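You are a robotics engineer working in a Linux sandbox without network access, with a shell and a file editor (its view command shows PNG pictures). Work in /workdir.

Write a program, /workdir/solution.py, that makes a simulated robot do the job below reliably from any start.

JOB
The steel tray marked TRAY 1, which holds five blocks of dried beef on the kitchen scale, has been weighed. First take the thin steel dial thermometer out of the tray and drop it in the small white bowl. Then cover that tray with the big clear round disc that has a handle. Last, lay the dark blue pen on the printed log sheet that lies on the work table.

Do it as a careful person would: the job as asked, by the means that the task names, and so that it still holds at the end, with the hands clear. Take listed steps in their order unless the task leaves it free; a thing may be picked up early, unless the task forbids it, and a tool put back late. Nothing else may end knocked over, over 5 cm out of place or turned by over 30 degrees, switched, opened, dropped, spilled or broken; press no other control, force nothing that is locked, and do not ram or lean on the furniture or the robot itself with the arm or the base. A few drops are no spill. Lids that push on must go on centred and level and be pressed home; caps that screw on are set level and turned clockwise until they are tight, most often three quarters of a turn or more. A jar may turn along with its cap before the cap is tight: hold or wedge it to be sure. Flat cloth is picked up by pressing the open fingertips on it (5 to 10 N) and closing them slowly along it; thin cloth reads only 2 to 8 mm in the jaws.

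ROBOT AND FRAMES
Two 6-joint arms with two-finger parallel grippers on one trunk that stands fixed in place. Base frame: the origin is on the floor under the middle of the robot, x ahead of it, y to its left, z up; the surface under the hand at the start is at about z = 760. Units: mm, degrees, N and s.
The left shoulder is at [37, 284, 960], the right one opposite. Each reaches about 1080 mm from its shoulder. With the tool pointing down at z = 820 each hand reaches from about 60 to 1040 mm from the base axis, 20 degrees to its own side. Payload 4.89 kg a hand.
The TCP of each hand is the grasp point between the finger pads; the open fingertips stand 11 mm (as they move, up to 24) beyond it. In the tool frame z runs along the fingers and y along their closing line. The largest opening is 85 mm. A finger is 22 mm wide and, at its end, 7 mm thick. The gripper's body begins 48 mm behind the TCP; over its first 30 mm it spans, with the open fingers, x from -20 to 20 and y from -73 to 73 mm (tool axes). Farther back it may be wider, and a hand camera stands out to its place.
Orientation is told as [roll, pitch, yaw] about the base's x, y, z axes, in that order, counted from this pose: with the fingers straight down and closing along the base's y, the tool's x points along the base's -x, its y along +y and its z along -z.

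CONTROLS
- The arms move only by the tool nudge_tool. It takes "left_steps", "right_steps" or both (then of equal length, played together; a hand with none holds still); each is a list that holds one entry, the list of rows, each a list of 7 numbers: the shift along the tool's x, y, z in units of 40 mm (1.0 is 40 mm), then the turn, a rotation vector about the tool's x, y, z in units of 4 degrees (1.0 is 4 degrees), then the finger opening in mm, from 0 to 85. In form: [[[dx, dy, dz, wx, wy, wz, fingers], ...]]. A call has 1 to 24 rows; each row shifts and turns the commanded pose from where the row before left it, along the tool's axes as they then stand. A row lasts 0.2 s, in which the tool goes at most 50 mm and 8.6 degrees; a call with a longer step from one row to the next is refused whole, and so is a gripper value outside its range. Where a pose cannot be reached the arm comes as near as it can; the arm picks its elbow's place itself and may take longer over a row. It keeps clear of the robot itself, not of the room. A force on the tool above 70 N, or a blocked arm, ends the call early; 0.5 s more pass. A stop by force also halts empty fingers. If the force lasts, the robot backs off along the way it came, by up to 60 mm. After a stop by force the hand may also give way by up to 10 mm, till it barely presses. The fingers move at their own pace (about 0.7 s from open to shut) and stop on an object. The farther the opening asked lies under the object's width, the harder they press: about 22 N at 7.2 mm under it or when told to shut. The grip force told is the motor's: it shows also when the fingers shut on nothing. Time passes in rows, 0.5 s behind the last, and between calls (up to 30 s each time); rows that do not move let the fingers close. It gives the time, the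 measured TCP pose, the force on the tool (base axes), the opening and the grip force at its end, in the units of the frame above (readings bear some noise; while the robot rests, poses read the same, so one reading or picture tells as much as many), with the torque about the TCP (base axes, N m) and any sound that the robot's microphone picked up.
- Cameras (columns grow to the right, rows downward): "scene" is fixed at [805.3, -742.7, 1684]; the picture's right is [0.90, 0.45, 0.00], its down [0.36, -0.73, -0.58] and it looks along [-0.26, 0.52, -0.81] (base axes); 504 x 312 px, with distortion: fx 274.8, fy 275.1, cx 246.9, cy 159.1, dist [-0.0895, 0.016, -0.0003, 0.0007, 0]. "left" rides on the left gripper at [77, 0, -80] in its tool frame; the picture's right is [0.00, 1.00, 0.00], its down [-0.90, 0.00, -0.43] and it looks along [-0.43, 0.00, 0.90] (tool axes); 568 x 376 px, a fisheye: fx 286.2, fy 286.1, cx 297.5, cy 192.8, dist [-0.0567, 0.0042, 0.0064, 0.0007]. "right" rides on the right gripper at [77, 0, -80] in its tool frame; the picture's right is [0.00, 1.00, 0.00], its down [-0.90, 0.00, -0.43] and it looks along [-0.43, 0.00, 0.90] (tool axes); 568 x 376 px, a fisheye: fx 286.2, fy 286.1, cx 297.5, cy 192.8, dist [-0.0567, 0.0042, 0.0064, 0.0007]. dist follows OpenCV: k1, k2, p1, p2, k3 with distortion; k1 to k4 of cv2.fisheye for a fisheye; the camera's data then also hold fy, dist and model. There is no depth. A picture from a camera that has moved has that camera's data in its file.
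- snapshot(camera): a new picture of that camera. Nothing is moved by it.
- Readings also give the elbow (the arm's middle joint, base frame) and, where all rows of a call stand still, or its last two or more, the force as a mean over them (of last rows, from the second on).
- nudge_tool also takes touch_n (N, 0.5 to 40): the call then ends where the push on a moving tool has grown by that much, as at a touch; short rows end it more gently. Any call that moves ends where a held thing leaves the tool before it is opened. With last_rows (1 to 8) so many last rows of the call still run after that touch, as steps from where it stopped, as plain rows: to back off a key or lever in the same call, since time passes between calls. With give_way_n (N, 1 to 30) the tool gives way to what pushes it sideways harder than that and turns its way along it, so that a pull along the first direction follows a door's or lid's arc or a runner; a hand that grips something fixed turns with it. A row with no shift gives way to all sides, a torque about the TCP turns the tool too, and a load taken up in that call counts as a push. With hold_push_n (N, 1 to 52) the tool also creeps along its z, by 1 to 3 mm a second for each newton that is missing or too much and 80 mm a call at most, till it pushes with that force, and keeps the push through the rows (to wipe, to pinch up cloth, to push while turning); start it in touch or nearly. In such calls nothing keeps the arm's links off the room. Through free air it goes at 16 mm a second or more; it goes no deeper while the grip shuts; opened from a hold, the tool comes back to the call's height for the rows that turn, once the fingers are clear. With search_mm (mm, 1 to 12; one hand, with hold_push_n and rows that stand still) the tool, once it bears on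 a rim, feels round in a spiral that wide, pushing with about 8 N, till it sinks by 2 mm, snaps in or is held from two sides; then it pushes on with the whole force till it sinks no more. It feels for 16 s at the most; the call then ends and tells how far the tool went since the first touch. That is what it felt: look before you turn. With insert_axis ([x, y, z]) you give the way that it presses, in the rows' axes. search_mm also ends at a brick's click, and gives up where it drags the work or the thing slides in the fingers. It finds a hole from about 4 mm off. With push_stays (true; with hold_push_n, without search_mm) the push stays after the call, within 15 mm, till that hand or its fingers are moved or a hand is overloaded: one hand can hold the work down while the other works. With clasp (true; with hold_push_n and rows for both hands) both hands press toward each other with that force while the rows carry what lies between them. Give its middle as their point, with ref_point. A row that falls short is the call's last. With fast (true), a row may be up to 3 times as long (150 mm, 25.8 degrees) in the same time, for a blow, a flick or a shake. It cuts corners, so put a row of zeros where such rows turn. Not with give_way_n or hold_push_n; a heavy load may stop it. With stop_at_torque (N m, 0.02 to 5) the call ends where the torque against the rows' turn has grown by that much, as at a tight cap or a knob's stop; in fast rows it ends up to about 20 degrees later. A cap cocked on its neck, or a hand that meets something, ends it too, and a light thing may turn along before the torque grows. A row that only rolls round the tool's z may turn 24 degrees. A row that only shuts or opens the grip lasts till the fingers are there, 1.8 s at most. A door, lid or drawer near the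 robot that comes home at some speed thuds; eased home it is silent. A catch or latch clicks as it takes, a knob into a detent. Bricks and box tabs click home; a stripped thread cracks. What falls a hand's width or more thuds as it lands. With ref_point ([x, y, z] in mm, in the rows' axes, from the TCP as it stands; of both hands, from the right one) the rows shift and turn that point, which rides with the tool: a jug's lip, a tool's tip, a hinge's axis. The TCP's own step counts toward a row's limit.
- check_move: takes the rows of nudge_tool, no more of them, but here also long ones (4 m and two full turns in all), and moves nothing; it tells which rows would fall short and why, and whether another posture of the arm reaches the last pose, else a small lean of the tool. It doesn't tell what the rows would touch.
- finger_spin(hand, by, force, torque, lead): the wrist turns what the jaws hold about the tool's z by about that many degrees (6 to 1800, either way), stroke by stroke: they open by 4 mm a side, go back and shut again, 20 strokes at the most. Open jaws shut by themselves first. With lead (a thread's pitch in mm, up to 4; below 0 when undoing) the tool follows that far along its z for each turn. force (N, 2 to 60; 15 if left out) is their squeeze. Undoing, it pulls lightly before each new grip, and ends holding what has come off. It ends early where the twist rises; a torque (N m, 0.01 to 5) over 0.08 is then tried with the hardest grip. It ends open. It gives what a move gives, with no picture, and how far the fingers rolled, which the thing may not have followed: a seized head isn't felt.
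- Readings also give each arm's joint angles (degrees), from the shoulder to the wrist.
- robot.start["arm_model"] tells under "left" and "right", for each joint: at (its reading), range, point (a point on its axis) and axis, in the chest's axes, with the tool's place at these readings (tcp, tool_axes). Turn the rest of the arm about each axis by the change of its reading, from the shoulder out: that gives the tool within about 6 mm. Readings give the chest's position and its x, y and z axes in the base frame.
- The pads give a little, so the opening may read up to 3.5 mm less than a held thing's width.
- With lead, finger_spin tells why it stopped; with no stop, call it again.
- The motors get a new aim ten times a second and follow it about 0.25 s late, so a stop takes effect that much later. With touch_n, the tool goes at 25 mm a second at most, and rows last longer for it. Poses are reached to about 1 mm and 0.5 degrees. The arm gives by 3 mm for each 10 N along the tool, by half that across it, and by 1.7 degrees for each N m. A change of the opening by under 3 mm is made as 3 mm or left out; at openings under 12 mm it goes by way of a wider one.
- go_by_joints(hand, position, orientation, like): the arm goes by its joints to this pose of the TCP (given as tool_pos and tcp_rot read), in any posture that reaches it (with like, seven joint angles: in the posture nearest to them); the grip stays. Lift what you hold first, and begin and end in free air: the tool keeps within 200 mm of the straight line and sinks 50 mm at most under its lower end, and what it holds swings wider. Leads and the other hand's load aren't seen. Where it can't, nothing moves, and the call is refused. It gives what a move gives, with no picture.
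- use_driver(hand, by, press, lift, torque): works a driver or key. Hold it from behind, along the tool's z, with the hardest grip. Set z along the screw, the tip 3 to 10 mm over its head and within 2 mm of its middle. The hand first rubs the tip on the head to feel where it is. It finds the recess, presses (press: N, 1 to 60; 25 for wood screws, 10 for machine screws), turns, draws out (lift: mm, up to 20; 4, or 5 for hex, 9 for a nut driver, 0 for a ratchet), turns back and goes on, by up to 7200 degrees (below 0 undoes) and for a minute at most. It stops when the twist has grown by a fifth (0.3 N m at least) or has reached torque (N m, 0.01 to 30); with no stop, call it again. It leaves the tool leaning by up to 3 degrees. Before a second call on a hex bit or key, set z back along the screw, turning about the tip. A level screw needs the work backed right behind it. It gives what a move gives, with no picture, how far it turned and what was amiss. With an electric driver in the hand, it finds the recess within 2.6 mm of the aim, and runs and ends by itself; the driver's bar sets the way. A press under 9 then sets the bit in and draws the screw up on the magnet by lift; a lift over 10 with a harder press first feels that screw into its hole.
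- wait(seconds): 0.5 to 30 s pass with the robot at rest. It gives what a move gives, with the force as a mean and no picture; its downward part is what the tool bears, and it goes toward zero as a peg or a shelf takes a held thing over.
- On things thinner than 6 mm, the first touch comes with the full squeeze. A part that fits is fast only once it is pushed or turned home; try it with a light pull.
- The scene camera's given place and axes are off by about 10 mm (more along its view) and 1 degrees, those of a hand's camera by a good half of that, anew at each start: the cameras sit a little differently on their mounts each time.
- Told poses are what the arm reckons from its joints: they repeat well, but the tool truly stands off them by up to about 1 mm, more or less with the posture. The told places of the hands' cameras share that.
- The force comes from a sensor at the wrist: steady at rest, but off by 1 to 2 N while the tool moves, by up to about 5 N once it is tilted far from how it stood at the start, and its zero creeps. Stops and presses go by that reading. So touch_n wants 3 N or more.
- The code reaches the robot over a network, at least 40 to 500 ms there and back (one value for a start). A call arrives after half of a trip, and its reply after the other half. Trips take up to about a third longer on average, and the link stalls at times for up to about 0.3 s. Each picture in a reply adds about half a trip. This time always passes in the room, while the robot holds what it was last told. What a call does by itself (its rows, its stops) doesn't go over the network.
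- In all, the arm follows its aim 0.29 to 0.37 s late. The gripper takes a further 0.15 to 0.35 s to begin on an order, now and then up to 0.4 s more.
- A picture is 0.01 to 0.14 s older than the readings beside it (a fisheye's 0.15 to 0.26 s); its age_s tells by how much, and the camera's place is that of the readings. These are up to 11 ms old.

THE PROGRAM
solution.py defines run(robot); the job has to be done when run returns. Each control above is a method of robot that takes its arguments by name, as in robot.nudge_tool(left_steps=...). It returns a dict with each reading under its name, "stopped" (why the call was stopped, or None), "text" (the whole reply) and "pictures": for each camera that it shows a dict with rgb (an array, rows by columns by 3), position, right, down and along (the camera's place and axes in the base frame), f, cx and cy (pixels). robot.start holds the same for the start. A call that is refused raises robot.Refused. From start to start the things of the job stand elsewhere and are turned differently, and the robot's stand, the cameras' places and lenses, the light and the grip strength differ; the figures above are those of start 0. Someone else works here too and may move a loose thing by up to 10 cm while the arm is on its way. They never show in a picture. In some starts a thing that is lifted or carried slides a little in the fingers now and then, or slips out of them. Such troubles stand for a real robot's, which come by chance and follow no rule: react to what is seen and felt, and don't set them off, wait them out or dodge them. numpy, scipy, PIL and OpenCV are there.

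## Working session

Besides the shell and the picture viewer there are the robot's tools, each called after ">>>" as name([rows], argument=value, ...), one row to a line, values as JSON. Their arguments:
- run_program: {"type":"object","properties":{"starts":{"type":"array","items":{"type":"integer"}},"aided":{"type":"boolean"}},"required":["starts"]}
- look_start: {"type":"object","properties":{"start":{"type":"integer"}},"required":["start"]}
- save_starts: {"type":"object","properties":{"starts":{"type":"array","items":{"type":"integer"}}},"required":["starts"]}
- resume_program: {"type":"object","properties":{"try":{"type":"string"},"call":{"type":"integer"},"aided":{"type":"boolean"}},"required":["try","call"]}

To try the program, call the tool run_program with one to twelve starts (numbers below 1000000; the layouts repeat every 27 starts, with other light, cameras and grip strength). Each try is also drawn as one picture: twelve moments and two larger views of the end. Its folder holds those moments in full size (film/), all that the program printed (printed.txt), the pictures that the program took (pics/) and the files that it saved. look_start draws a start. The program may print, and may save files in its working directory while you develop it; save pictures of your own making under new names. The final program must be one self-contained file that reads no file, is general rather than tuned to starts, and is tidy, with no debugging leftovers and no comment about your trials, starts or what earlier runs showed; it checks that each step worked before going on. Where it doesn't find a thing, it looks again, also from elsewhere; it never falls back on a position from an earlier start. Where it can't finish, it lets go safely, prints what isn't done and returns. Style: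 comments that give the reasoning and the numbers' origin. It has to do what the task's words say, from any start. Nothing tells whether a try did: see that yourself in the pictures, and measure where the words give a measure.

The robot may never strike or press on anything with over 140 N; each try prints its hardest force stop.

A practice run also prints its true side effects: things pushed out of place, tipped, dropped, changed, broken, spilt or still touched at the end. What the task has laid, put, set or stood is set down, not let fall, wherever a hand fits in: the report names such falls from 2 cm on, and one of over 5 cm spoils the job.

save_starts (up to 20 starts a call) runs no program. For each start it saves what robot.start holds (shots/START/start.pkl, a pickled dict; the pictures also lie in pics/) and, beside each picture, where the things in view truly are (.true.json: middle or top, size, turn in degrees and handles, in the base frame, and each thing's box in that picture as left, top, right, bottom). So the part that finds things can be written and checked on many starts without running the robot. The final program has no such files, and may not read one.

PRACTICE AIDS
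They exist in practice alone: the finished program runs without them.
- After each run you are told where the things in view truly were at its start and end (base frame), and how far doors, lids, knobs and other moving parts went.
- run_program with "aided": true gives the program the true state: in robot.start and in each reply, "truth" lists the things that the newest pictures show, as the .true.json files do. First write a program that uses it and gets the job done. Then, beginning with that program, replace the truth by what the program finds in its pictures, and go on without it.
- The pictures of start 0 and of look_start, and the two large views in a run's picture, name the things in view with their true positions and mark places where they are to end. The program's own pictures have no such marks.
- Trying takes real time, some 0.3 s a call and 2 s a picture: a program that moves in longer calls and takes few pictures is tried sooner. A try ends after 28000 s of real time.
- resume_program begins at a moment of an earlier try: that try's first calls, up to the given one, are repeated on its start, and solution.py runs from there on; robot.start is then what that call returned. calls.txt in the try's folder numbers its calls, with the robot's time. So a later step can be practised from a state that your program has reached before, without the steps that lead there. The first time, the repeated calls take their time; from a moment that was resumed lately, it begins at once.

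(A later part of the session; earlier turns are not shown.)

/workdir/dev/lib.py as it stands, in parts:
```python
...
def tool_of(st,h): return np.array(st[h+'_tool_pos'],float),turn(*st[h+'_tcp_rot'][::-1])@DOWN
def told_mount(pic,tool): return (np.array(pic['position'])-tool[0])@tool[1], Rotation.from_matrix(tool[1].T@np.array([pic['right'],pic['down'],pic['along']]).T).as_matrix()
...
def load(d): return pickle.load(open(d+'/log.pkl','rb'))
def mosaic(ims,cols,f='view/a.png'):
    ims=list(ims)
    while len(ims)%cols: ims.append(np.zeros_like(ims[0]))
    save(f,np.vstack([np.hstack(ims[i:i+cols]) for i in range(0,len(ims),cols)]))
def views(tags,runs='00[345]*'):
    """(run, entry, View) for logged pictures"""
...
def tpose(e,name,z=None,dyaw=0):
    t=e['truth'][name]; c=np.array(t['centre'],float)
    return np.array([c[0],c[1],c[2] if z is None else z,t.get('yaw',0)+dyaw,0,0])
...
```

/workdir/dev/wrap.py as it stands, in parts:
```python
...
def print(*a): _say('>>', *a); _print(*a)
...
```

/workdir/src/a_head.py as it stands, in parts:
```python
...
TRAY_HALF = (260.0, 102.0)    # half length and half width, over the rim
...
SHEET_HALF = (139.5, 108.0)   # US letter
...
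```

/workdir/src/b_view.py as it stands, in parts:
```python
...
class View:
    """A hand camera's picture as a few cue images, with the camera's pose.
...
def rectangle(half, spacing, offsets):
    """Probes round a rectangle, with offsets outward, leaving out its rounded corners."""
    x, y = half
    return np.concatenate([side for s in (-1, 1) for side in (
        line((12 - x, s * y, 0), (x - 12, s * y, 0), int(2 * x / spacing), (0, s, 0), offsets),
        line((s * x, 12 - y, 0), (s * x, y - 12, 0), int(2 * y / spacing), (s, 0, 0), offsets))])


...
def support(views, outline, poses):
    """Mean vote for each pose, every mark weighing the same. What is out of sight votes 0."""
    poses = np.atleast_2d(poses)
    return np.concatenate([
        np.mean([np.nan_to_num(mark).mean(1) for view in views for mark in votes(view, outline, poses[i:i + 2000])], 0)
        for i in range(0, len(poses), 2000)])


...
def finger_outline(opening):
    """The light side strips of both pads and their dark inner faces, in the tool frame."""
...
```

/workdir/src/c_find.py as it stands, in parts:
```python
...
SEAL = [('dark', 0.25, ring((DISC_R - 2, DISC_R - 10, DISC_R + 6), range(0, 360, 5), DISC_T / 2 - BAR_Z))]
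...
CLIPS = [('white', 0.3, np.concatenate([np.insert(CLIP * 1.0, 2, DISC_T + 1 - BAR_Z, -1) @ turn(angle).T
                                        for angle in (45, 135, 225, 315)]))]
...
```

```bash
cd /workdir && ls runs/007_start18 runs/007_start18/film; cat runs/007_start18/calls.txt | cut -c1-400 | sed -n 10,30p; python dev/lm.py view/a.png 0.8 3 007_start18 all; cat dev/lm.py dev/lib.py
```

```text
runs/007_start18:
calls.txt
film
film.png
log.pkl
pics
printed.txt
solution.py
trace.txt

runs/007_start18/film:
00_0s.png
01_19s.png
02_33s.png
03_51s.png
04_67s.png
05_86s.png
06_115s.png
07_132s.png
08_153s.png
09_171s.png
10_199s.png
11_211s.png
10 20.6 s nudge_tool
11 20.7 s snapshot
12 26.0 s nudge_tool
13 27.2 s nudge_tool
14 29.8 s nudge_tool
15 32.6 s nudge_tool
16 34.4 s nudge_tool
17 36.2 s nudge_tool
18 42.2 s nudge_tool
19 42.4 s snapshot
20 44.1 s nudge_tool
21 45.3 s nudge_tool
22 50.9 s nudge_tool
23 51.9 s nudge_tool
24 52.1 s snapshot
25 55.4 s nudge_tool
26 55.6 s snapshot
27 59.5 s nudge_tool
28 59.7 s snapshot
29 67.0 s nudge_tool
30 67.1 s snapshot
import sys,cv2,numpy as np,pickle,glob
# lm.py out scale cols runglob tag,tag...
out,sc,cols=sys.argv[1],float(sys.argv[2]),int(sys.argv[3]); tags=sys.argv[5].split(',')
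ims=[]
for d in sorted(sum([glob.glob('runs/'+g+'*') for g in sys.argv[4].split(',')],[])):
    for e in pickle.load(open(d+'/log.pkl','rb')):
        if e['tag'] in tags or tags==['all']:
            im=cv2.resize(np.asarray(e['pic']['rgb'])[...,::-1],(int(568*sc),int(376*sc)),interpolation=cv2.INTER_CUBIC if sc>=1 else cv2.INTER_AREA)
            cv2.putText(im,d[5:]+' '+e['tag'],(3,14),0,0.5,(0,255,255),1); ims.append(im)
while len(ims)%cols: ims.append(np.zeros_like(ims[0]))
cv2.imwrite(out,np.vstack([np.hstack(ims[i:i+cols]) for i in range(0,len(ims),cols)]))
import sys,glob,pickle,os,time,json
import numpy as np
np.set_printoptions(suppress=True,linewidth=170,precision=2)
for f in sorted(glob.glob('/workdir/src/*.py')): exec(compile(open(f).read(),f,'exec'))
def tool_of(st,h): return np.array(st[h+'_tool_pos'],float),turn(*st[h+'_tcp_rot'][::-1])@DOWN
def told_mount(pic,tool): return (np.array(pic['position'])-tool[0])@tool[1], Rotation.from_matrix(tool[1].T@np.array([pic['right'],pic['down'],pic['along']]).T).as_matrix()
def save(f,rgb): cv2.imwrite(f,np.ascontiguousarray(rgb[...,::-1]))
def load(d): return pickle.load(open(d+'/log.pkl','rb'))
def mosaic(ims,cols,f='view/a.png'):
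    ims=list(ims)
    while len(ims)%cols: ims.append(np.zeros_like(ims[0]))
    save(f,np.vstack([np.hstack(ims[i:i+cols]) for i in range(0,len(ims),cols)]))
def views(tags,runs='00[345]*'):
    """(run, entry, View) for logged pictures"""
    cf='/workdir/dev/mcache.pkl'; MC=pickle.load(open(cf,'rb')) if os.path.exists(cf) else {}
    for d in sorted(glob.glob('/workdir/runs/'+runs)):
        if not os.path.exists(d+'/log.pkl'): continue
        L=load(d)
        for e in L:
            if e['tag'] not in tags.split(','): continue
            h=e['cam']
            if (d,h) not in MC:
                es=[x for x in L if x['cam']==h][:2]
                MC[d,h]=true_mount([(x['pic'],x['st'][h+'_grip_width']) for x in es],told_mount(es[0]['pic'],tool_of(es[0]['st'],h)))[0]
                pickle.dump(MC,open(cf,'wb'))
            yield os.path.basename(d),e,View(e['pic'],tool_of(e['st'],h),MC[d,h],e['st'][h+'_grip_width'])
def tpose(e,name,z=None,dyaw=0):
    t=e['truth'][name]; c=np.array(t['centre'],float)
    return np.array([c[0],c[1],c[2] if z is None else z,t.get('yaw',0)+dyaw,0,0])
def ortho(view,e,pose,half,px=1.0,cue=None,rng=None):
    xs=np.arange(round(2*half[0]/px))*px-half[0]; ys=np.arange(round(2*half[1]/px))*px-half[1]
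    P=placed(np.stack([*np.meshgrid(xs,ys),np.zeros((len(ys),len(xs)))],-1),pose)
    if cue is None: return cv2.remap(np.asarray(e['pic']['rgb']),view.project(P),None,cv2.INTER_LINEAR)
    v=view.sample(cue,P); m=np.nanmedian(v)
    return np.repeat(np.nan_to_num(np.clip((v-m)/rng*128+128,0,255)).astype(np.uint8)[...,None],3,2)
```

View /workdir/runs/007_start18/film.png

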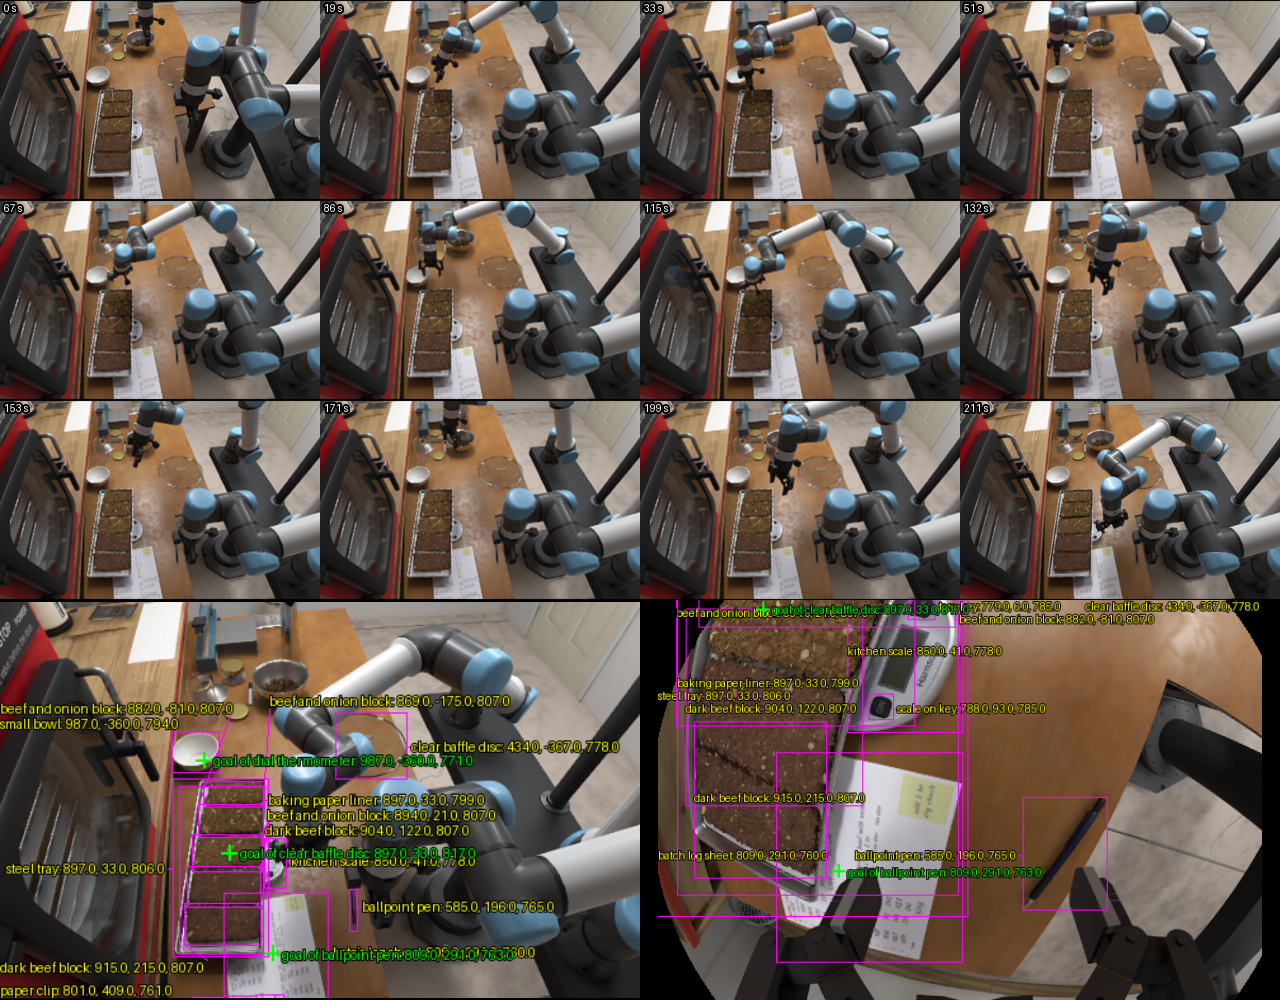

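```bash
cd /workdir && cat > /tmp/a.py <<'E'
exec(open('dev/lib.py').read())
L=load('runs/007_start18')
ims=[np.asarray(L[i]['pic']['rgb']) for i in (3,6,7,8,10,12)]
mosaic(ims,2)
for i in (6,7,8,10): print(i,L[i]['truth']['dial thermometer'],L[i]['st']['text'][:600])
print([ (k,v['centre'],v.get('size')) for k,v in L[-1]['truth'].items()])
E
python /tmp/a.py
```

```text
6 {'name': 'dial thermometer', 'centre': [895.0, -178.0, 819.0], 'size': [30.0, 30.0, 122.0], 'yaw': 4.0, 'tilt': 90, 'foot_top_z': [804.0, 833.0]} time: 20.6
left_tool_pos: [600.3, 300.7, 1050.1]
left_tcp_rot: [-0.1, 0.0, -0.3]
left_contact_force: [-0.1, 0.0, -0.2]
left_torque: [-0.02, -0.01, 0.0]
left_grip_width: 85.3
left_grip_force: 0.0
left_joint angles: [-1.6, 7.4, 0.0, 95.7, 103.2, 89.9, -2.0]
left_elbow: [115.1, 415.1, 1381.0]
right_tool_pos: [898.9, -236.8, 928.4]
right_tcp_rot: [-0.2, -0.4, 4.5]
right_contact_force: [-0.6, -0.2, -0.3]
right_torque: [0.02, -0.07, 0.0]
right_grip_width: 85.3
right_grip_force: 0.0
right_joint angles: [3.4, 56.7, 0.0, 36.7, 93.8, 90.2, -1.1]
right_elbow: [414.0, -392.1, 1193.2]
right joints allow a 
7 {'name': 'dial thermometer', 'centre': [986.0, -303.0, 873.0], 'size': [30.0, 30.0, 122.0], 'yaw': 160.0, 'tilt': 85, 'foot_top_z': [852.0, 894.0]} time: 42.2
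left_tool_pos: [599.8, 300.9, 1050.2]
left_tcp_rot: [-0.1, 0.0, -0.3]
left_contact_force: [-0.1, 0.5, -0.1]
left_torque: [-0.06, -0.01, 0.0]
left_grip_width: 85.3
left_grip_force: 0.0
left_joint angles: [-1.6, 7.4, 0.0, 95.7, 103.2, 89.9, -2.0]
left_elbow: [115.1, 415.1, 1381.0]
right_tool_pos: [924.0, -334.4, 900.5]
right_tcp_rot: [-19.0, 17.7, -134.4]
right_contact_force: [-17.9, -1.7, 2.6]
right_torque: [0.07, 0.35, 0.48]
right_grip_width: 11.5
right_grip_force: 17.7
right_joint angles: [-10.1, 61.2, 0.0, 34.0, 88.3, 65.1, 119.8]
right_elbow: [428.0, -478.0, 1165.1]
right joints 
8 {'name': 'dial thermometer', 'centre': [913.0, -250.0, 821.0], 'size': [30.0, 30.0, 122.0], 'yaw': 2.0, 'tilt': 180, 'foot_top_z': [760.0, 882.0]} time: 51.9
left_tool_pos: [600.3, 300.8, 1050.0]
left_tcp_rot: [-0.1, 0.0, -0.3]
left_contact_force: [0.1, 0.3, -0.3]
left_mean force: [-0.01, 0.21, -0.28]
left_torque: [-0.04, 0.02, 0.01]
left_grip_width: 85.3
left_grip_force: 0.0
left_joint angles: [-1.6, 7.4, 0.0, 95.7, 103.2, 89.9, -2.0]
left_elbow: [115.1, 415.1, 1381.0]
right_tool_pos: [960.6, -363.0, 955.1]
right_tcp_rot: [-0.1, -12.2, 3.8]
right_contact_force: [0.0, -0.3, 0.5]
right_mean force: [-0.2, -0.14, 0.43]
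right_torque: [0.05, 0.03, 0.02]
right_grip_width: 85.3
right_grip_force: 0.2
right_joint angles: [-5.4, 55.9, 0.0, 38.2, 1
10 {'name': 'dial thermometer', 'centre': [913.0, -250.0, 821.0], 'size': [30.0, 30.0, 122.0], 'yaw': 2.0, 'tilt': 180, 'foot_top_z': [760.0, 882.0]} time: 59.5
left_tool_pos: [600.3, 300.7, 1050.0]
left_tcp_rot: [-0.1, 0.0, -0.4]
left_contact_force: [0.1, 0.3, -0.1]
left_torque: [-0.03, 0.0, -0.01]
left_grip_width: 85.3
left_grip_force: 0.1
left_joint angles: [-1.6, 7.4, 0.0, 95.7, 103.2, 89.9, -2.0]
left_elbow: [115.1, 415.1, 1381.0]
right_tool_pos: [740.9, -358.0, 1049.3]
right_tcp_rot: [0.1, -31.8, 5.2]
right_contact_force: [0.6, -0.2, 0.3]
right_torque: [0.03, 0.12, 0.06]
right_grip_width: 85.3
right_grip_force: 0.0
right_joint angles: [-8.8, 13.7, 0.0, 102.0, 146.7, 82.5, -12.0]
right_elbow: [159.9, -428.0, 1372.9]
right joints allow 
[('dial thermometer', [913.0, -250.0, 821.0], [30.0, 30.0, 122.0]), ('small bowl', [987.0, -360.0, 794.0], [150.0, 148.0, 68.0]), ('clear baffle disc', [434.0, -367.0, 778.0], [312.0, 312.0, 35.0]), ('steel tray', [897.0, 33.0, 806.0], [520.0, 204.0, 21.0]), ('ballpoint pen', [585.0, 196.0, 765.0], [157.0, 10.0, 10.0]), ('batch log sheet', [809.0, 291.0, 760.0], None), ('beef and onion block', [869.0, -175.0, 807.0], [77.0, 166.0, 15.0]), ('mixing bowl', [680.0, -660.0, 810.0], [210.0, 207.0, 100.0]), ('scale on key', [788.0, 93.0, 785.0], None), ('door latch', [985.0, 43.0, 1213.0], None), ('jar lid', [855.0, -590.0, 768.0], [90.0, 88.0, 16.0]), ('dark beef block', [915.0, 215.0, 807.0], [90.0, 176.0, 15.0]), ('tare key', [779.0, 6.0, 785.0], None), ('baking paper liner', [897.0, 33.0, 799.0], None), ('dryer door', [1032.0, 219.0, 1236.0], None), ('kitchen scale', [850.0, 41.0, 778.0], [153.0, 212.0, 36.0]), ('paper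 clip', [801.0, 409.0, 761.0], [46.0, 12.0, 1.0]), ('quart jar', [965.0, -595.0, 843.0], [94.0, 94.0, 166.0]), ('flashlight tail button', [1122.0, -71.0, 1057.0], None), ('flashlight', [1122.0, -71.0, 970.0], [52.0, 52.0, 170.0]), ('water jug', [1250.0, -219.0, 1014.0], [165.0, 165.0, 258.0]), ('marker pen', [799.0, -687.0, 768.0], [14.0, 14.0, 124.0]), ('canning funnel', [966.0, -742.0, 797.0], [180.0, 140.0, 74.0])]
```

View /workdir/view/a.png

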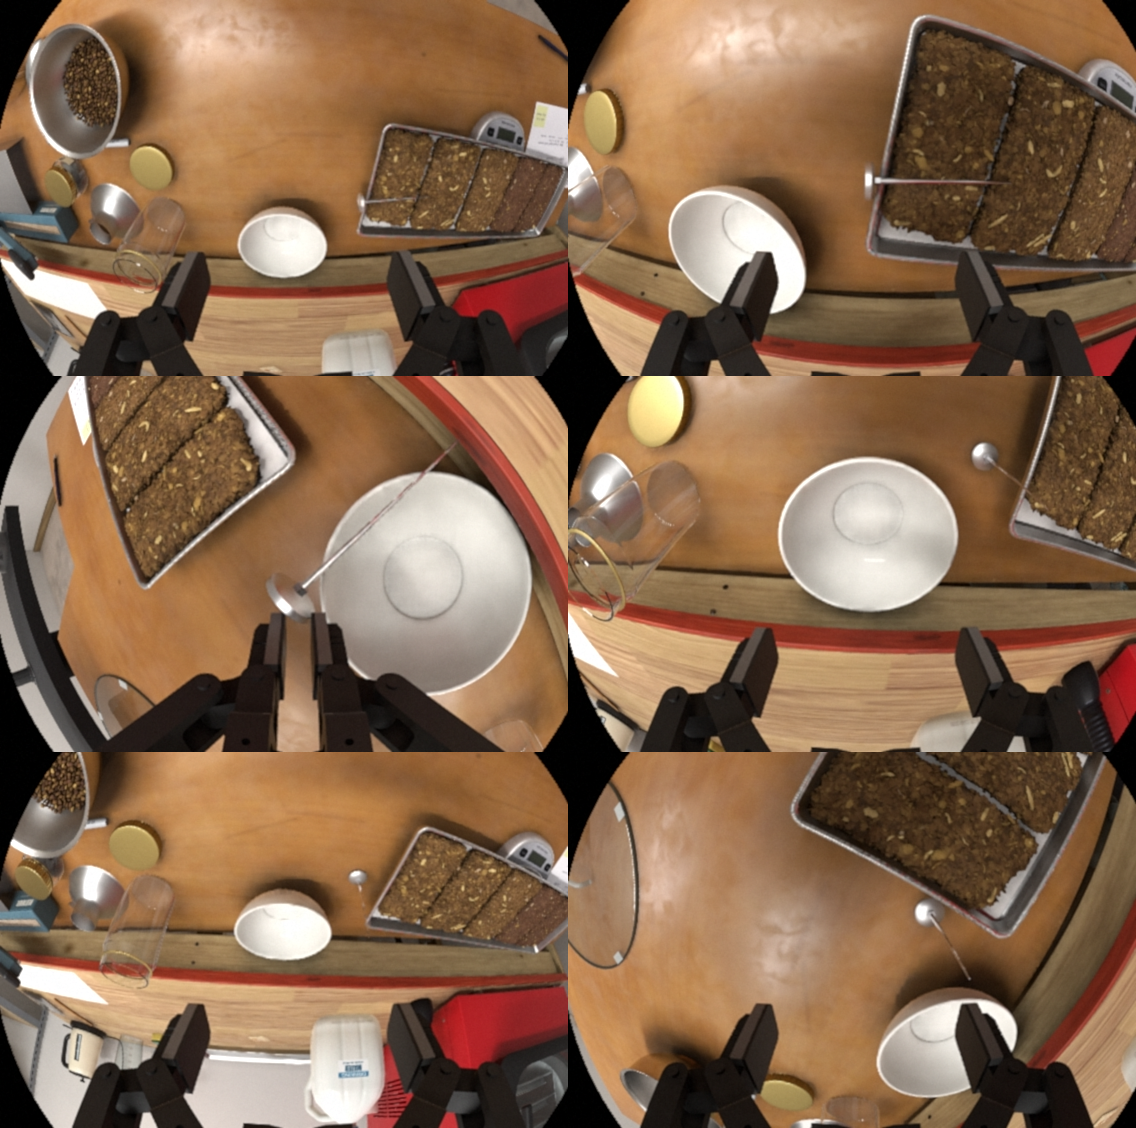

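```bash
cd /workdir && sed -n '/find_disc/,$p' runs/007_start10/trace.txt | cut -c1-170 | awk 'NR<=28 || NR>=68'
```

```text
  #10 find_disc [ 534. -197.  790.   94.    0.    0.] seen 0.90 err [-7.  3. -0.] true yaw 93.0 tilt 0 0.6s
 62.1 l [ 530. -146.  932.] yaw -86 lean 20 w 85.2 F [-0.  0.  0.] el 88 
 63.8 l [ 534. -198.  940.] yaw -86 lean 0 w 85.2 F [0. 1. 1.] el 61 
  #12 find_disc [ 538. -195.  790.   93.    0.    0.] seen 0.82 err [-2.  5. -0.] true yaw 93.0 tilt 0 0.3s
 66.2 l [ 530. -184.  880.] yaw -87 lean 12 w 34.1 F [-0.  1.  0.] el 81 
 67.5 l [ 530. -184.  855.] yaw -87 lean 12 w 34.1 F [-0. -0.  1.] el 82 
 70.0 l [ 535. -190.  819.] yaw -88 lean 12 w 34.1 F [-0.  1.  0.] el 82 
 72.9 l [ 538. -194.  796.] yaw -87 lean 12 w 34.1 F [-0.  0.  1.] el 82 
 74.6 l [ 538. -194.  796.] yaw -87 lean 12 w 7.7 F [2. 0. 2.] el 82 
  #13 find_held_disc [ 536. -197.  790.   92.    0.    0.] seen 0.42 err [-2.  3. -0.] true yaw 93.0 tilt 0 1.0s
 77.0 l [ 538. -194.  811.] yaw -87 lean 12 w 7.7 F [ 0.  0. -6.] el 81 
 79.1 l [ 538. -194.  891.] yaw -87 lean 12 w 7.7 F [ 0.  0. -5.] el 78 
  #14 find_held_disc [ 537. -197.  885.   92.   -0.    0.] seen 0.28 err [-2.  3.  0.] true yaw 93.0 tilt 0 0.7s
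 84.1 l [858.  82. 891.] yaw -58 lean 12 w 7.7 F [-0.  0. -5.] el 56 
  #15 find_held_disc [859.  80. 885. 123.  -0.  -0.] seen 0.38 err [-4.  3. -0.] true yaw 123.0 tilt 0 0.5s
 86.7 l [886.  81. 867.] yaw -58 lean 12 w 7.7 F [-0. -0. -4.] el 50 
 89.9 l [885.  82. 853.] yaw -57 lean 12 w 7.7 F [ 0.  0. -4.] el 50 NOT THERE [886.  82. 841.] stopped in row 13 (left hand): the force on the tool changed by as much as
 91.6 l [885.  82. 853.] yaw -57 lean 12 w 34.1 F [-0.  1.  1.] el 50 
 93.5 l [875.  86. 902.] yaw -57 lean 12 w 34.1 F [-0.  1.  0.] el 51 
 96.8 l [ 747.  137. 1028.] yaw -0 lean 36 w 85.2 F [0. 0. 1.] el 96 
  #16 find_tray [887.  80. 817. -96.   0.   0.] seen 0.57 err [-10.  -3.   0.] true yaw -96.0 tilt 0 0.4s
  #16 find_disc [879.  70. 848.  35.   0.   0.] seen 0.24 err [-11.  -7.  -0.] true yaw 123.0 tilt 0 2.1s
101.6 l [ 746.  138. 1027.] yaw -35 lean 36 w 85.2 F [1. 0. 1.] el 97 
  #17 find_tray [888.  90. 817. -96.   0.   0.] seen 0.42 err [-9.  7.  0.] true yaw -96.0 tilt 0 0.4s
  #17 find_disc [874.  77. 848.  34.   0.   0.] seen 0.26 err [-16.   0.  -0.] true yaw 123.0 tilt 0 2.2s
>> The disc is not in its place; trying again.
106.0 l [ 748.  138. 1071.] yaw -22 lean 24 w 85.2 F [0. 0. 0.] el 83 
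  #18 find_disc [881.  78. 848. 124.   0.   0.] seen 0.53 err [-9.  1. -0.] true yaw 123.0 tilt 0 3.6s
175.2 l [854.  85. 894.] yaw -55 lean 12 w 7.7 F [-0.  0. -5.] el 57 
  #31 find_held_disc [858.  82. 886. 124.  -0.   0.] seen 0.45 err [-1.  2. -2.] true yaw 126.0 tilt 0 0.5s
177.9 l [883.  83. 870.] yaw -54 lean 12 w 7.7 F [-0.  0. -5.] el 50 
181.3 l [882.  83. 854.] yaw -54 lean 12 w 7.7 F [-0.  0. -4.] el 51 NOT THERE [882.  82. 844.] stopped in row 14 (left hand): the force on the tool changed by as much as
182.8 l [882.  83. 854.] yaw -54 lean 12 w 34.1 F [ 0. -0.  1.] el 51 
184.8 l [872.  86. 903.] yaw -54 lean 12 w 34.1 F [-0. -0.  1.] el 52 
188.1 l [ 746.  137. 1027.] yaw 0 lean 36 w 85.2 F [ 0. -0.  1.] el 97 
  #32 find_tray [887.  79. 817. -95.   0.   0.] seen 0.54 err [-10.  -4.   0.] true yaw -96.0 tilt 0 0.4s
  #32 find_disc [878.  75. 848. 127.   0.   0.] seen 0.50 err [-9. -3. -0.] true yaw 126.0 tilt 0 2.1s
192.9 l [ 600.  300. 1050.] yaw -0 lean 0 w 85.2 F [-0.  0.  0.] el 96 
>> Done: disc onto the tray.
194.4 l [ 700.  321. 1100.] yaw -0 lean 0 w 85.2 F [-1. -0.  0.] el 73 
  #33 find_sheet [800. 338. 760. -87.   0.   0.] seen 0.77 err [-9. -3.  0.] true yaw None tilt None 0.3s
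196.9 l [ 600.  169. 1100.] yaw 0 lean 0 w 85.2 F [-0. -1.  0.] el 83 
  #34 find_pen [689.  53. 765. 288.   0.   0.] seen 0.91 err [-7. -5.  0.] true yaw -75.0 tilt 0 1.2s
201.3 l [689.  53. 895.] yaw -72 lean 0 w 85.2 F [-1.  0.  1.] el 77 
  #35 find_pen [696.  57. 765. 286.   0.   0.] seen 0.94 err [-0. -1.  0.] true yaw -75.0 tilt 0 0.3s
204.2 l [670. 149. 880.] yaw -74 lean 30 w 24.0 F [ 0. -0.  0.] el 105 
205.5 l [670. 149. 841.] yaw -74 lean 30 w 24.0 F [-0.  0.  0.] el 107 
208.0 l [675. 132. 806.] yaw -74 lean 30 w 24.0 F [0. 0. 1.] el 105 
210.7 l [679. 120. 789.] yaw -74 lean 30 w 24.0 F [1. 0. 0.] el 104 
212.4 l [678. 120. 789.] yaw -74 lean 30 w 10.3 F [ 1. -0.  0.] el 104 
213.9 l [678. 120. 806.] yaw -74 lean 30 w 10.3 F [ 0. -0. -0.] el 104 
215.2 l [621. 126. 807.] yaw -74 lean 30 w 0.0 F [-0.  0. -0.] el 114 NOT THERE [621. 126. 806.] stopped in row 4 (left hand): the held thing left the tool; the commanded
>> The pen slipped out of the fingers.
216.9 l [621. 126. 905.] yaw -74 lean 30 w 0.0 F [ 0.  0. -0.] el 111 
220.8 l [ 740.  338. 1100.] yaw -0 lean 0 w 85.2 F [-0. -1.  1.] el 66 
  #36 find_sheet [803. 339. 760. -86.   0.   0.] seen 0.75 err [-6. -2.  0.] true yaw None tilt None 0.3s
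  #37 find_pen [794. 526. 765.  91.   0.   0.] seen 0.48 err [121. 465.   0.] true yaw -74.0 tilt 0 0.5s
>> The pen is not in its place; trying again.
224.3 l [ 621.  125. 1101.] yaw -28 lean 0 w 85.2 F [-0.  1.  0.] el 76 
  #38 find_pen [669.  60. 765. 286.   0.   0.] seen 0.90 err [-4. -1.  0.] true yaw -74.0 tilt 0 1.1s
227.9 l [668.  59. 895.] yaw -74 lean 0 w 85.2 F [-1.  0.  1.] el 81 
  #39 find_pen [674.  59. 765. 286.   0.   0.] seen 0.94 err [ 1. -2.  0.] true yaw -74.0 tilt 0 0.3s
230.4 l [659. 109. 880.] yaw -74 lean 0 w 24.5 F [-1. -0.  1.] el 89 
231.7 l [660. 109. 846.] yaw -74 lean 0 w 24.5 F [-1.  0.  1.] el 90 
234.2 l [659. 108. 808.] yaw -74 lean 0 w 24.5 F [-0.  1.  1.] el 92 
236.9 l [659. 108. 786.] yaw -74 lean 0 w 24.5 F [0. 0. 0.] el 92 
238.6 l [659. 108. 786.] yaw -74 lean 0 w 10.3 F [-0.  0.  1.] el 92 
240.1 l [659. 108. 804.] yaw -74 lean 0 w 10.3 F [-1.  0.  0.] el 92 
241.5 l [619. 112. 804.] yaw -74 lean 0 w 10.3 F [-0.  0.  0.] el 99 
244.8 l [646. 404. 804.] yaw -86 lean 0 w 10.3 F [-1. -1.  0.] el 108 
246.6 l [773. 392. 804.] yaw -87 lean 1 w 0.0 F [-0.  0.  1.] el 84 NOT THERE [799. 390. 804.] stopped in row 6 (left hand): the held thing left the tool; the commanded p
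>> The pen slipped out of the fingers.
248.5 l [773. 392. 906.] yaw -87 lean 0 w 0.0 F [-0.  0.  0.] el 79 
252.0 l [ 744.  338. 1100.] yaw 0 lean 0 w 84.7 F [-1.  0.  0.] el 64 
  #40 find_sheet [802. 338. 760. -86.   0.   0.] seen 0.77 err [-7. -3.  0.] true yaw None tilt None 0.4s
  #41 find_pen [715. 347. 765. 275.   0.   0.] seen 0.97 err [-4. -1.  0.] true yaw -86.0 tilt 0 0.5s
254.8 l [ 599.  301. 1050.] yaw -0 lean 0 w 84.7 F [ 0.  0. -0.] el 96 
>> Done: pen onto the log sheet.
```

```bash
cd /workdir && cat > /tmp/a.py <<'E'
exec(open('dev/lib.py').read())
L=load('runs/007_start10')
print([(i,e['tag']) for i,e in enumerate(L)])
idx=[i for i,e in enumerate(L) if e['tag'] in('tray',)][1:3]+[i for i,e in enumerate(L) if e['tag'] in('held_disc',)][:2]+[i for i,e in enumerate(L) if e['tag'] in('disc',)][:2]
mosaic([np.asarray(L[i]['pic']['rgb']) for i in idx],2)
for i in idx: print(i,L[i]['truth']['clear baffle disc'])
E
python /tmp/a.py
```

```text
[(0, 'start'), (1, 'start'), (2, 'tray'), (3, 'bowl'), (4, 'thermometer'), (5, ''), (6, 'thermometer'), (7, 'bowl'), (8, 'bowl'), (9, 'bowl'), (10, 'disc'), (11, ''), (12, 'disc'), (13, 'held_disc'), (14, 'held_disc'), (15, 'held_disc'), (16, 'tray'), (17, 'tray'), (18, 'disc'), (19, ''), (20, 'disc'), (21, 'held_disc'), (22, 'held_disc'), (23, 'held_disc'), (24, 'tray'), (25, 'tray'), (26, 'disc'), (27, ''), (28, 'disc'), (29, 'held_disc'), (30, 'held_disc'), (31, 'held_disc'), (32, 'tray'), (33, 'sheet'), (34, 'pen'), (35, 'pen'), (36, 'sheet'), (37, 'pen'), (38, 'pen'), (39, 'pen'), (40, 'sheet'), (41, 'pen')]
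16 {'name': 'clear baffle disc', 'centre': [890.0, 77.0, 835.0], 'size': [312.0, 312.0, 35.0], 'yaw': 123.0, 'tilt': 0, 'foot_top_z': [817.0, 852.0], 'handles': [[890.0, 77.0, 847.0]]}
17 {'name': 'clear baffle disc', 'centre': [890.0, 77.0, 835.0], 'size': [312.0, 312.0, 35.0], 'yaw': 123.0, 'tilt': 0, 'foot_top_z': [817.0, 852.0], 'handles': [[890.0, 77.0, 847.0]]}
13 {'name': 'clear baffle disc', 'centre': [539.0, -200.0, 778.0], 'size': [312.0, 312.0, 35.0], 'yaw': 93.0, 'tilt': 0, 'foot_top_z': [760.0, 795.0], 'handles': [[539.0, -200.0, 790.0]]}
14 {'name': 'clear baffle disc', 'centre': [539.0, -200.0, 872.0], 'size': [312.0, 312.0, 35.0], 'yaw': 93.0, 'tilt': 0, 'foot_top_z': [854.0, 890.0], 'handles': [[539.0, -200.0, 884.0]]}
10 {'name': 'clear baffle disc', 'centre': [541.0, -200.0, 778.0], 'size': [312.0, 312.0, 35.0], 'yaw': 93.0, 'tilt': 0, 'foot_top_z': [760.0, 795.0], 'handles': [[541.0, -200.0, 790.0]]}
12 {'name': 'clear baffle disc', 'centre': [541.0, -200.0, 778.0], 'size': [312.0, 312.0, 35.0], 'yaw': 93.0, 'tilt': 0, 'foot_top_z': [760.0, 795.0], 'handles': [[541.0, -200.0, 790.0]]}
```

View /workdir/view/a.png

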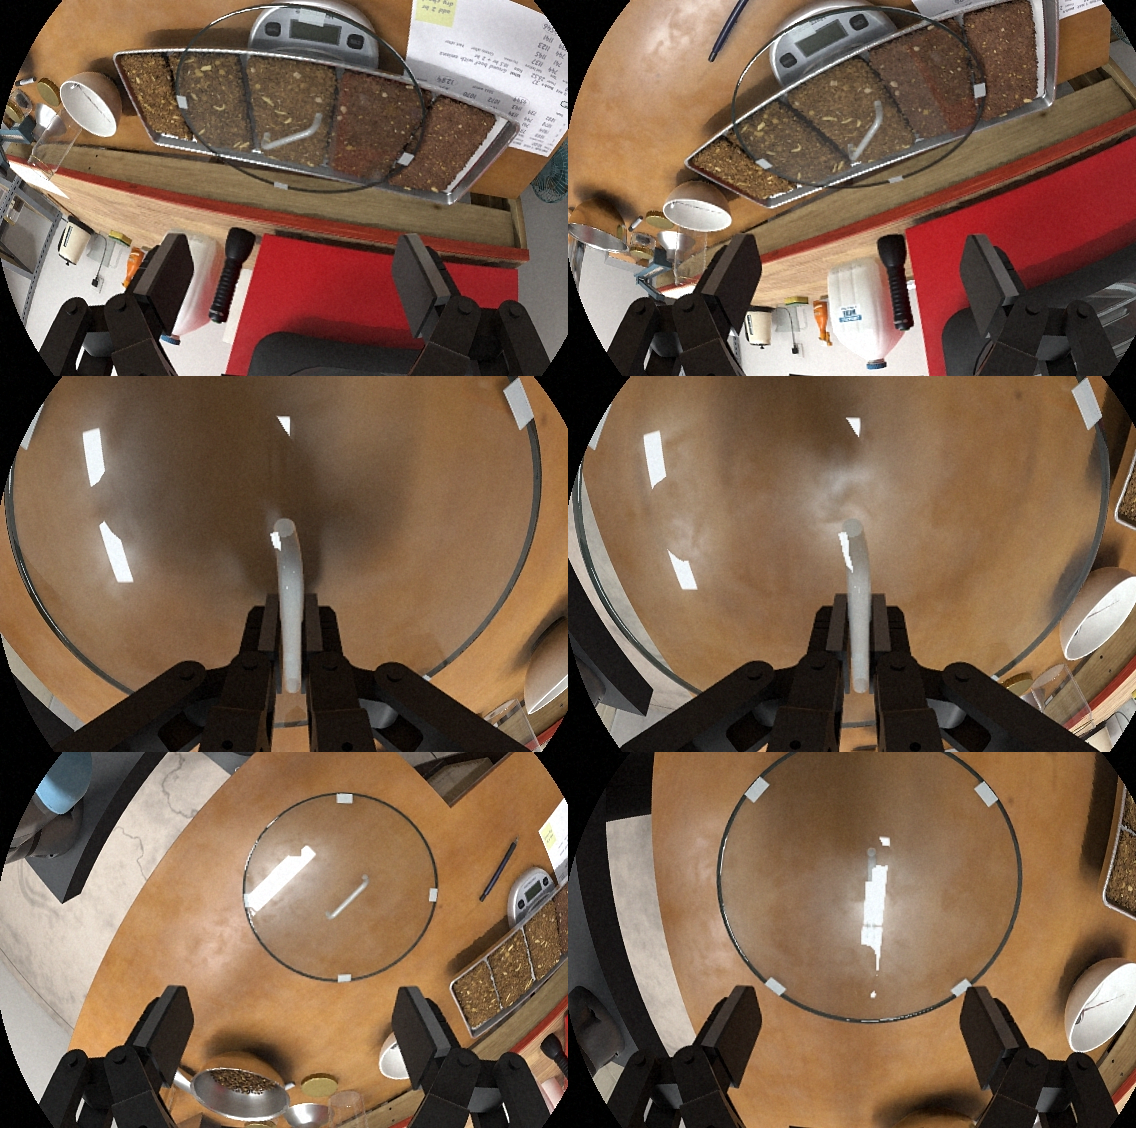

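```bash
cd /workdir && cat > dev/t_cal.py <<'E'
exec(open('dev/lib.py').read())
from scipy.optimize import minimize
TR=[('grey', 0.25, rectangle(TRAY_HALF, 12, (-3, 4))), ('light', 0.4, rectangle(TRAY_HALF, 12, (-3, -10)))]
SH=[('white', 0.3, rectangle(SHEET_HALF, 10, (-2, 2)))]
def run_(d,free):
    items=[]
    for r,e,v in views('tray,disc,held_disc,sheet',d):
        t=e['tag']; tool=tool_of(e['st'],'left')
        if t=='tray': p=tpose(e,'steel tray',817); o=TR
        elif t=='sheet': p=tpose(e,'batch log sheet',760); p[3]=-86; o=SH
        else:
            p=tpose(e,'clear baffle disc'); p[2]+=12.7; o=SEAL+CLIPS
            if e['truth']['clear baffle disc'].get('tilt'): continue
        items.append((t,v,tool,o,p,(v.place-tool[0])@tool[1],tool[1].T@v.axes,v.focus.copy(),v.middle.copy()))
    L=load('runs/'+r); es=[x for x in L if x['cam']=='left'][:2]
    m=items[0][5],items[0][6]; told=told_mount(es[0]['pic'],tool_of(es[0]['st'],'left'))
    for x in es:
        tool=(np.zeros(3),np.eye(3)); v=View(x['pic'],tool,m,None)
        items.append(('f',v,tool,finger_outline(x['st']['left_grip_width']),np.zeros(6),m[0],m[1],v.focus.copy(),v.middle.copy()))
    def sc(q):
        q=np.r_[q,np.zeros(9-len(q))]; out=[]; R=Rotation.from_rotvec(q[3:6]*.3,degrees=True).as_matrix(); P=np.array([0,0,10.])
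        for t,v,tool,o,p,m0,m1,f,c in items:
            v.place=tool[0]+tool[1]@(R@(m0-P)+P+q[:3]); v.axes=tool[1]@R@m1; v.focus=(f*(1+q[6]*.005)).astype(np.float32); v.middle=(c+q[7:9]).astype(np.float32)
            out.append(support([v],o,p)[0])
        return np.array(out)
    print(r,'start %.3f'%sc(np.zeros(6)).mean())
    for n in free:
        best=None
        for k in range(4):
            x0=np.random.RandomState(k).randn(n)*(k>0)*2 if best is None or k<3 else best.x
            res=minimize(lambda q:-sc(q).mean(),x0,method='Nelder-Mead',options=dict(initial_simplex=np.vstack([x0,x0+2*np.eye(n)]),maxfev=500,xatol=.05,fatol=1e-4))
            if best is None or res.fun<best.fun: best=res
        q=best.x.copy(); q[3:6]*=.3
        if n>6: q[6]*=.5
        print('  ',n,'%.3f'%-best.fun,q,'fingers',sc(best.x)[-2:])
for d in sys.argv[1:]: run_(d,(6,7,9))
E
time python dev/t_cal.py 007_start10 007_start4 007_start13 007_start16 007_start26
```

```text
007_start10 start 0.111
   6 0.518 [-0.48  0.65 -0.55 -0.5  -1.03  0.27] fingers [0.85 0.68]
   7 0.523 [ 0.22  0.45 -1.66 -0.51 -1.04  0.23  0.49] fingers [0.87 0.72]
   9 0.526 [ 2.08  0.43 -0.55 -0.49 -0.06  0.22  0.7  -0.08 -4.85] fingers [0.87 0.72]
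007_start4 start 0.437
   6 0.639 [-0.45  0.06  0.11  0.09 -0.69  0.04] fingers [0.91 0.85]
   7 0.643 [-0.07 -0.01 -0.59  0.07 -0.65 -0.    0.42] fingers [0.91 0.85]
   9 0.646 [ 1.77  0.23  0.35 -0.02  0.22 -0.12  0.56  0.5  -4.2 ] fingers [0.91 0.85]
007_start13 start 0.523
   6 0.647 [-0.49  0.01  0.12 -0.21 -0.49 -0.21] fingers [0.87 0.82]
   7 0.651 [-0.03 -0.01 -0.64 -0.24 -0.48 -0.22  0.4 ] fingers [0.88 0.84]
   9 0.651 [ 0.58  0.16 -0.14 -0.3  -0.13 -0.3   0.41  0.44 -1.74] fingers [0.88 0.83]
007_start16 start 0.625
   6 0.640 [ 0.02  0.07 -0.23  0.08 -0.13  0.1 ] fingers [0.89 0.82]
   7 0.642 [ 0.27  0.03 -0.71  0.08 -0.11  0.11  0.3 ] fingers [0.88 0.82]
   9 0.642 [ 0.55  0.12 -0.46  0.1   0.04  0.14  0.34  0.11 -0.73] fingers [0.88 0.82]
007_start26 start 0.636
   6 0.655 [-0.38 -0.1   0.44  0.08 -0.14 -0.1 ] fingers [0.91 0.8 ]
   7 0.655 [-0.17 -0.11 -0.06  0.09 -0.11 -0.06  0.3 ] fingers [0.91 0.8 ]
   9 0.657 [ 0.66  0.21  0.66 -0.03  0.34 -0.09  0.27  0.64 -2.19] fingers [0.91 0.8 ]
real	0m24.996s
user	0m24.825s
sys	0m0.460s
```

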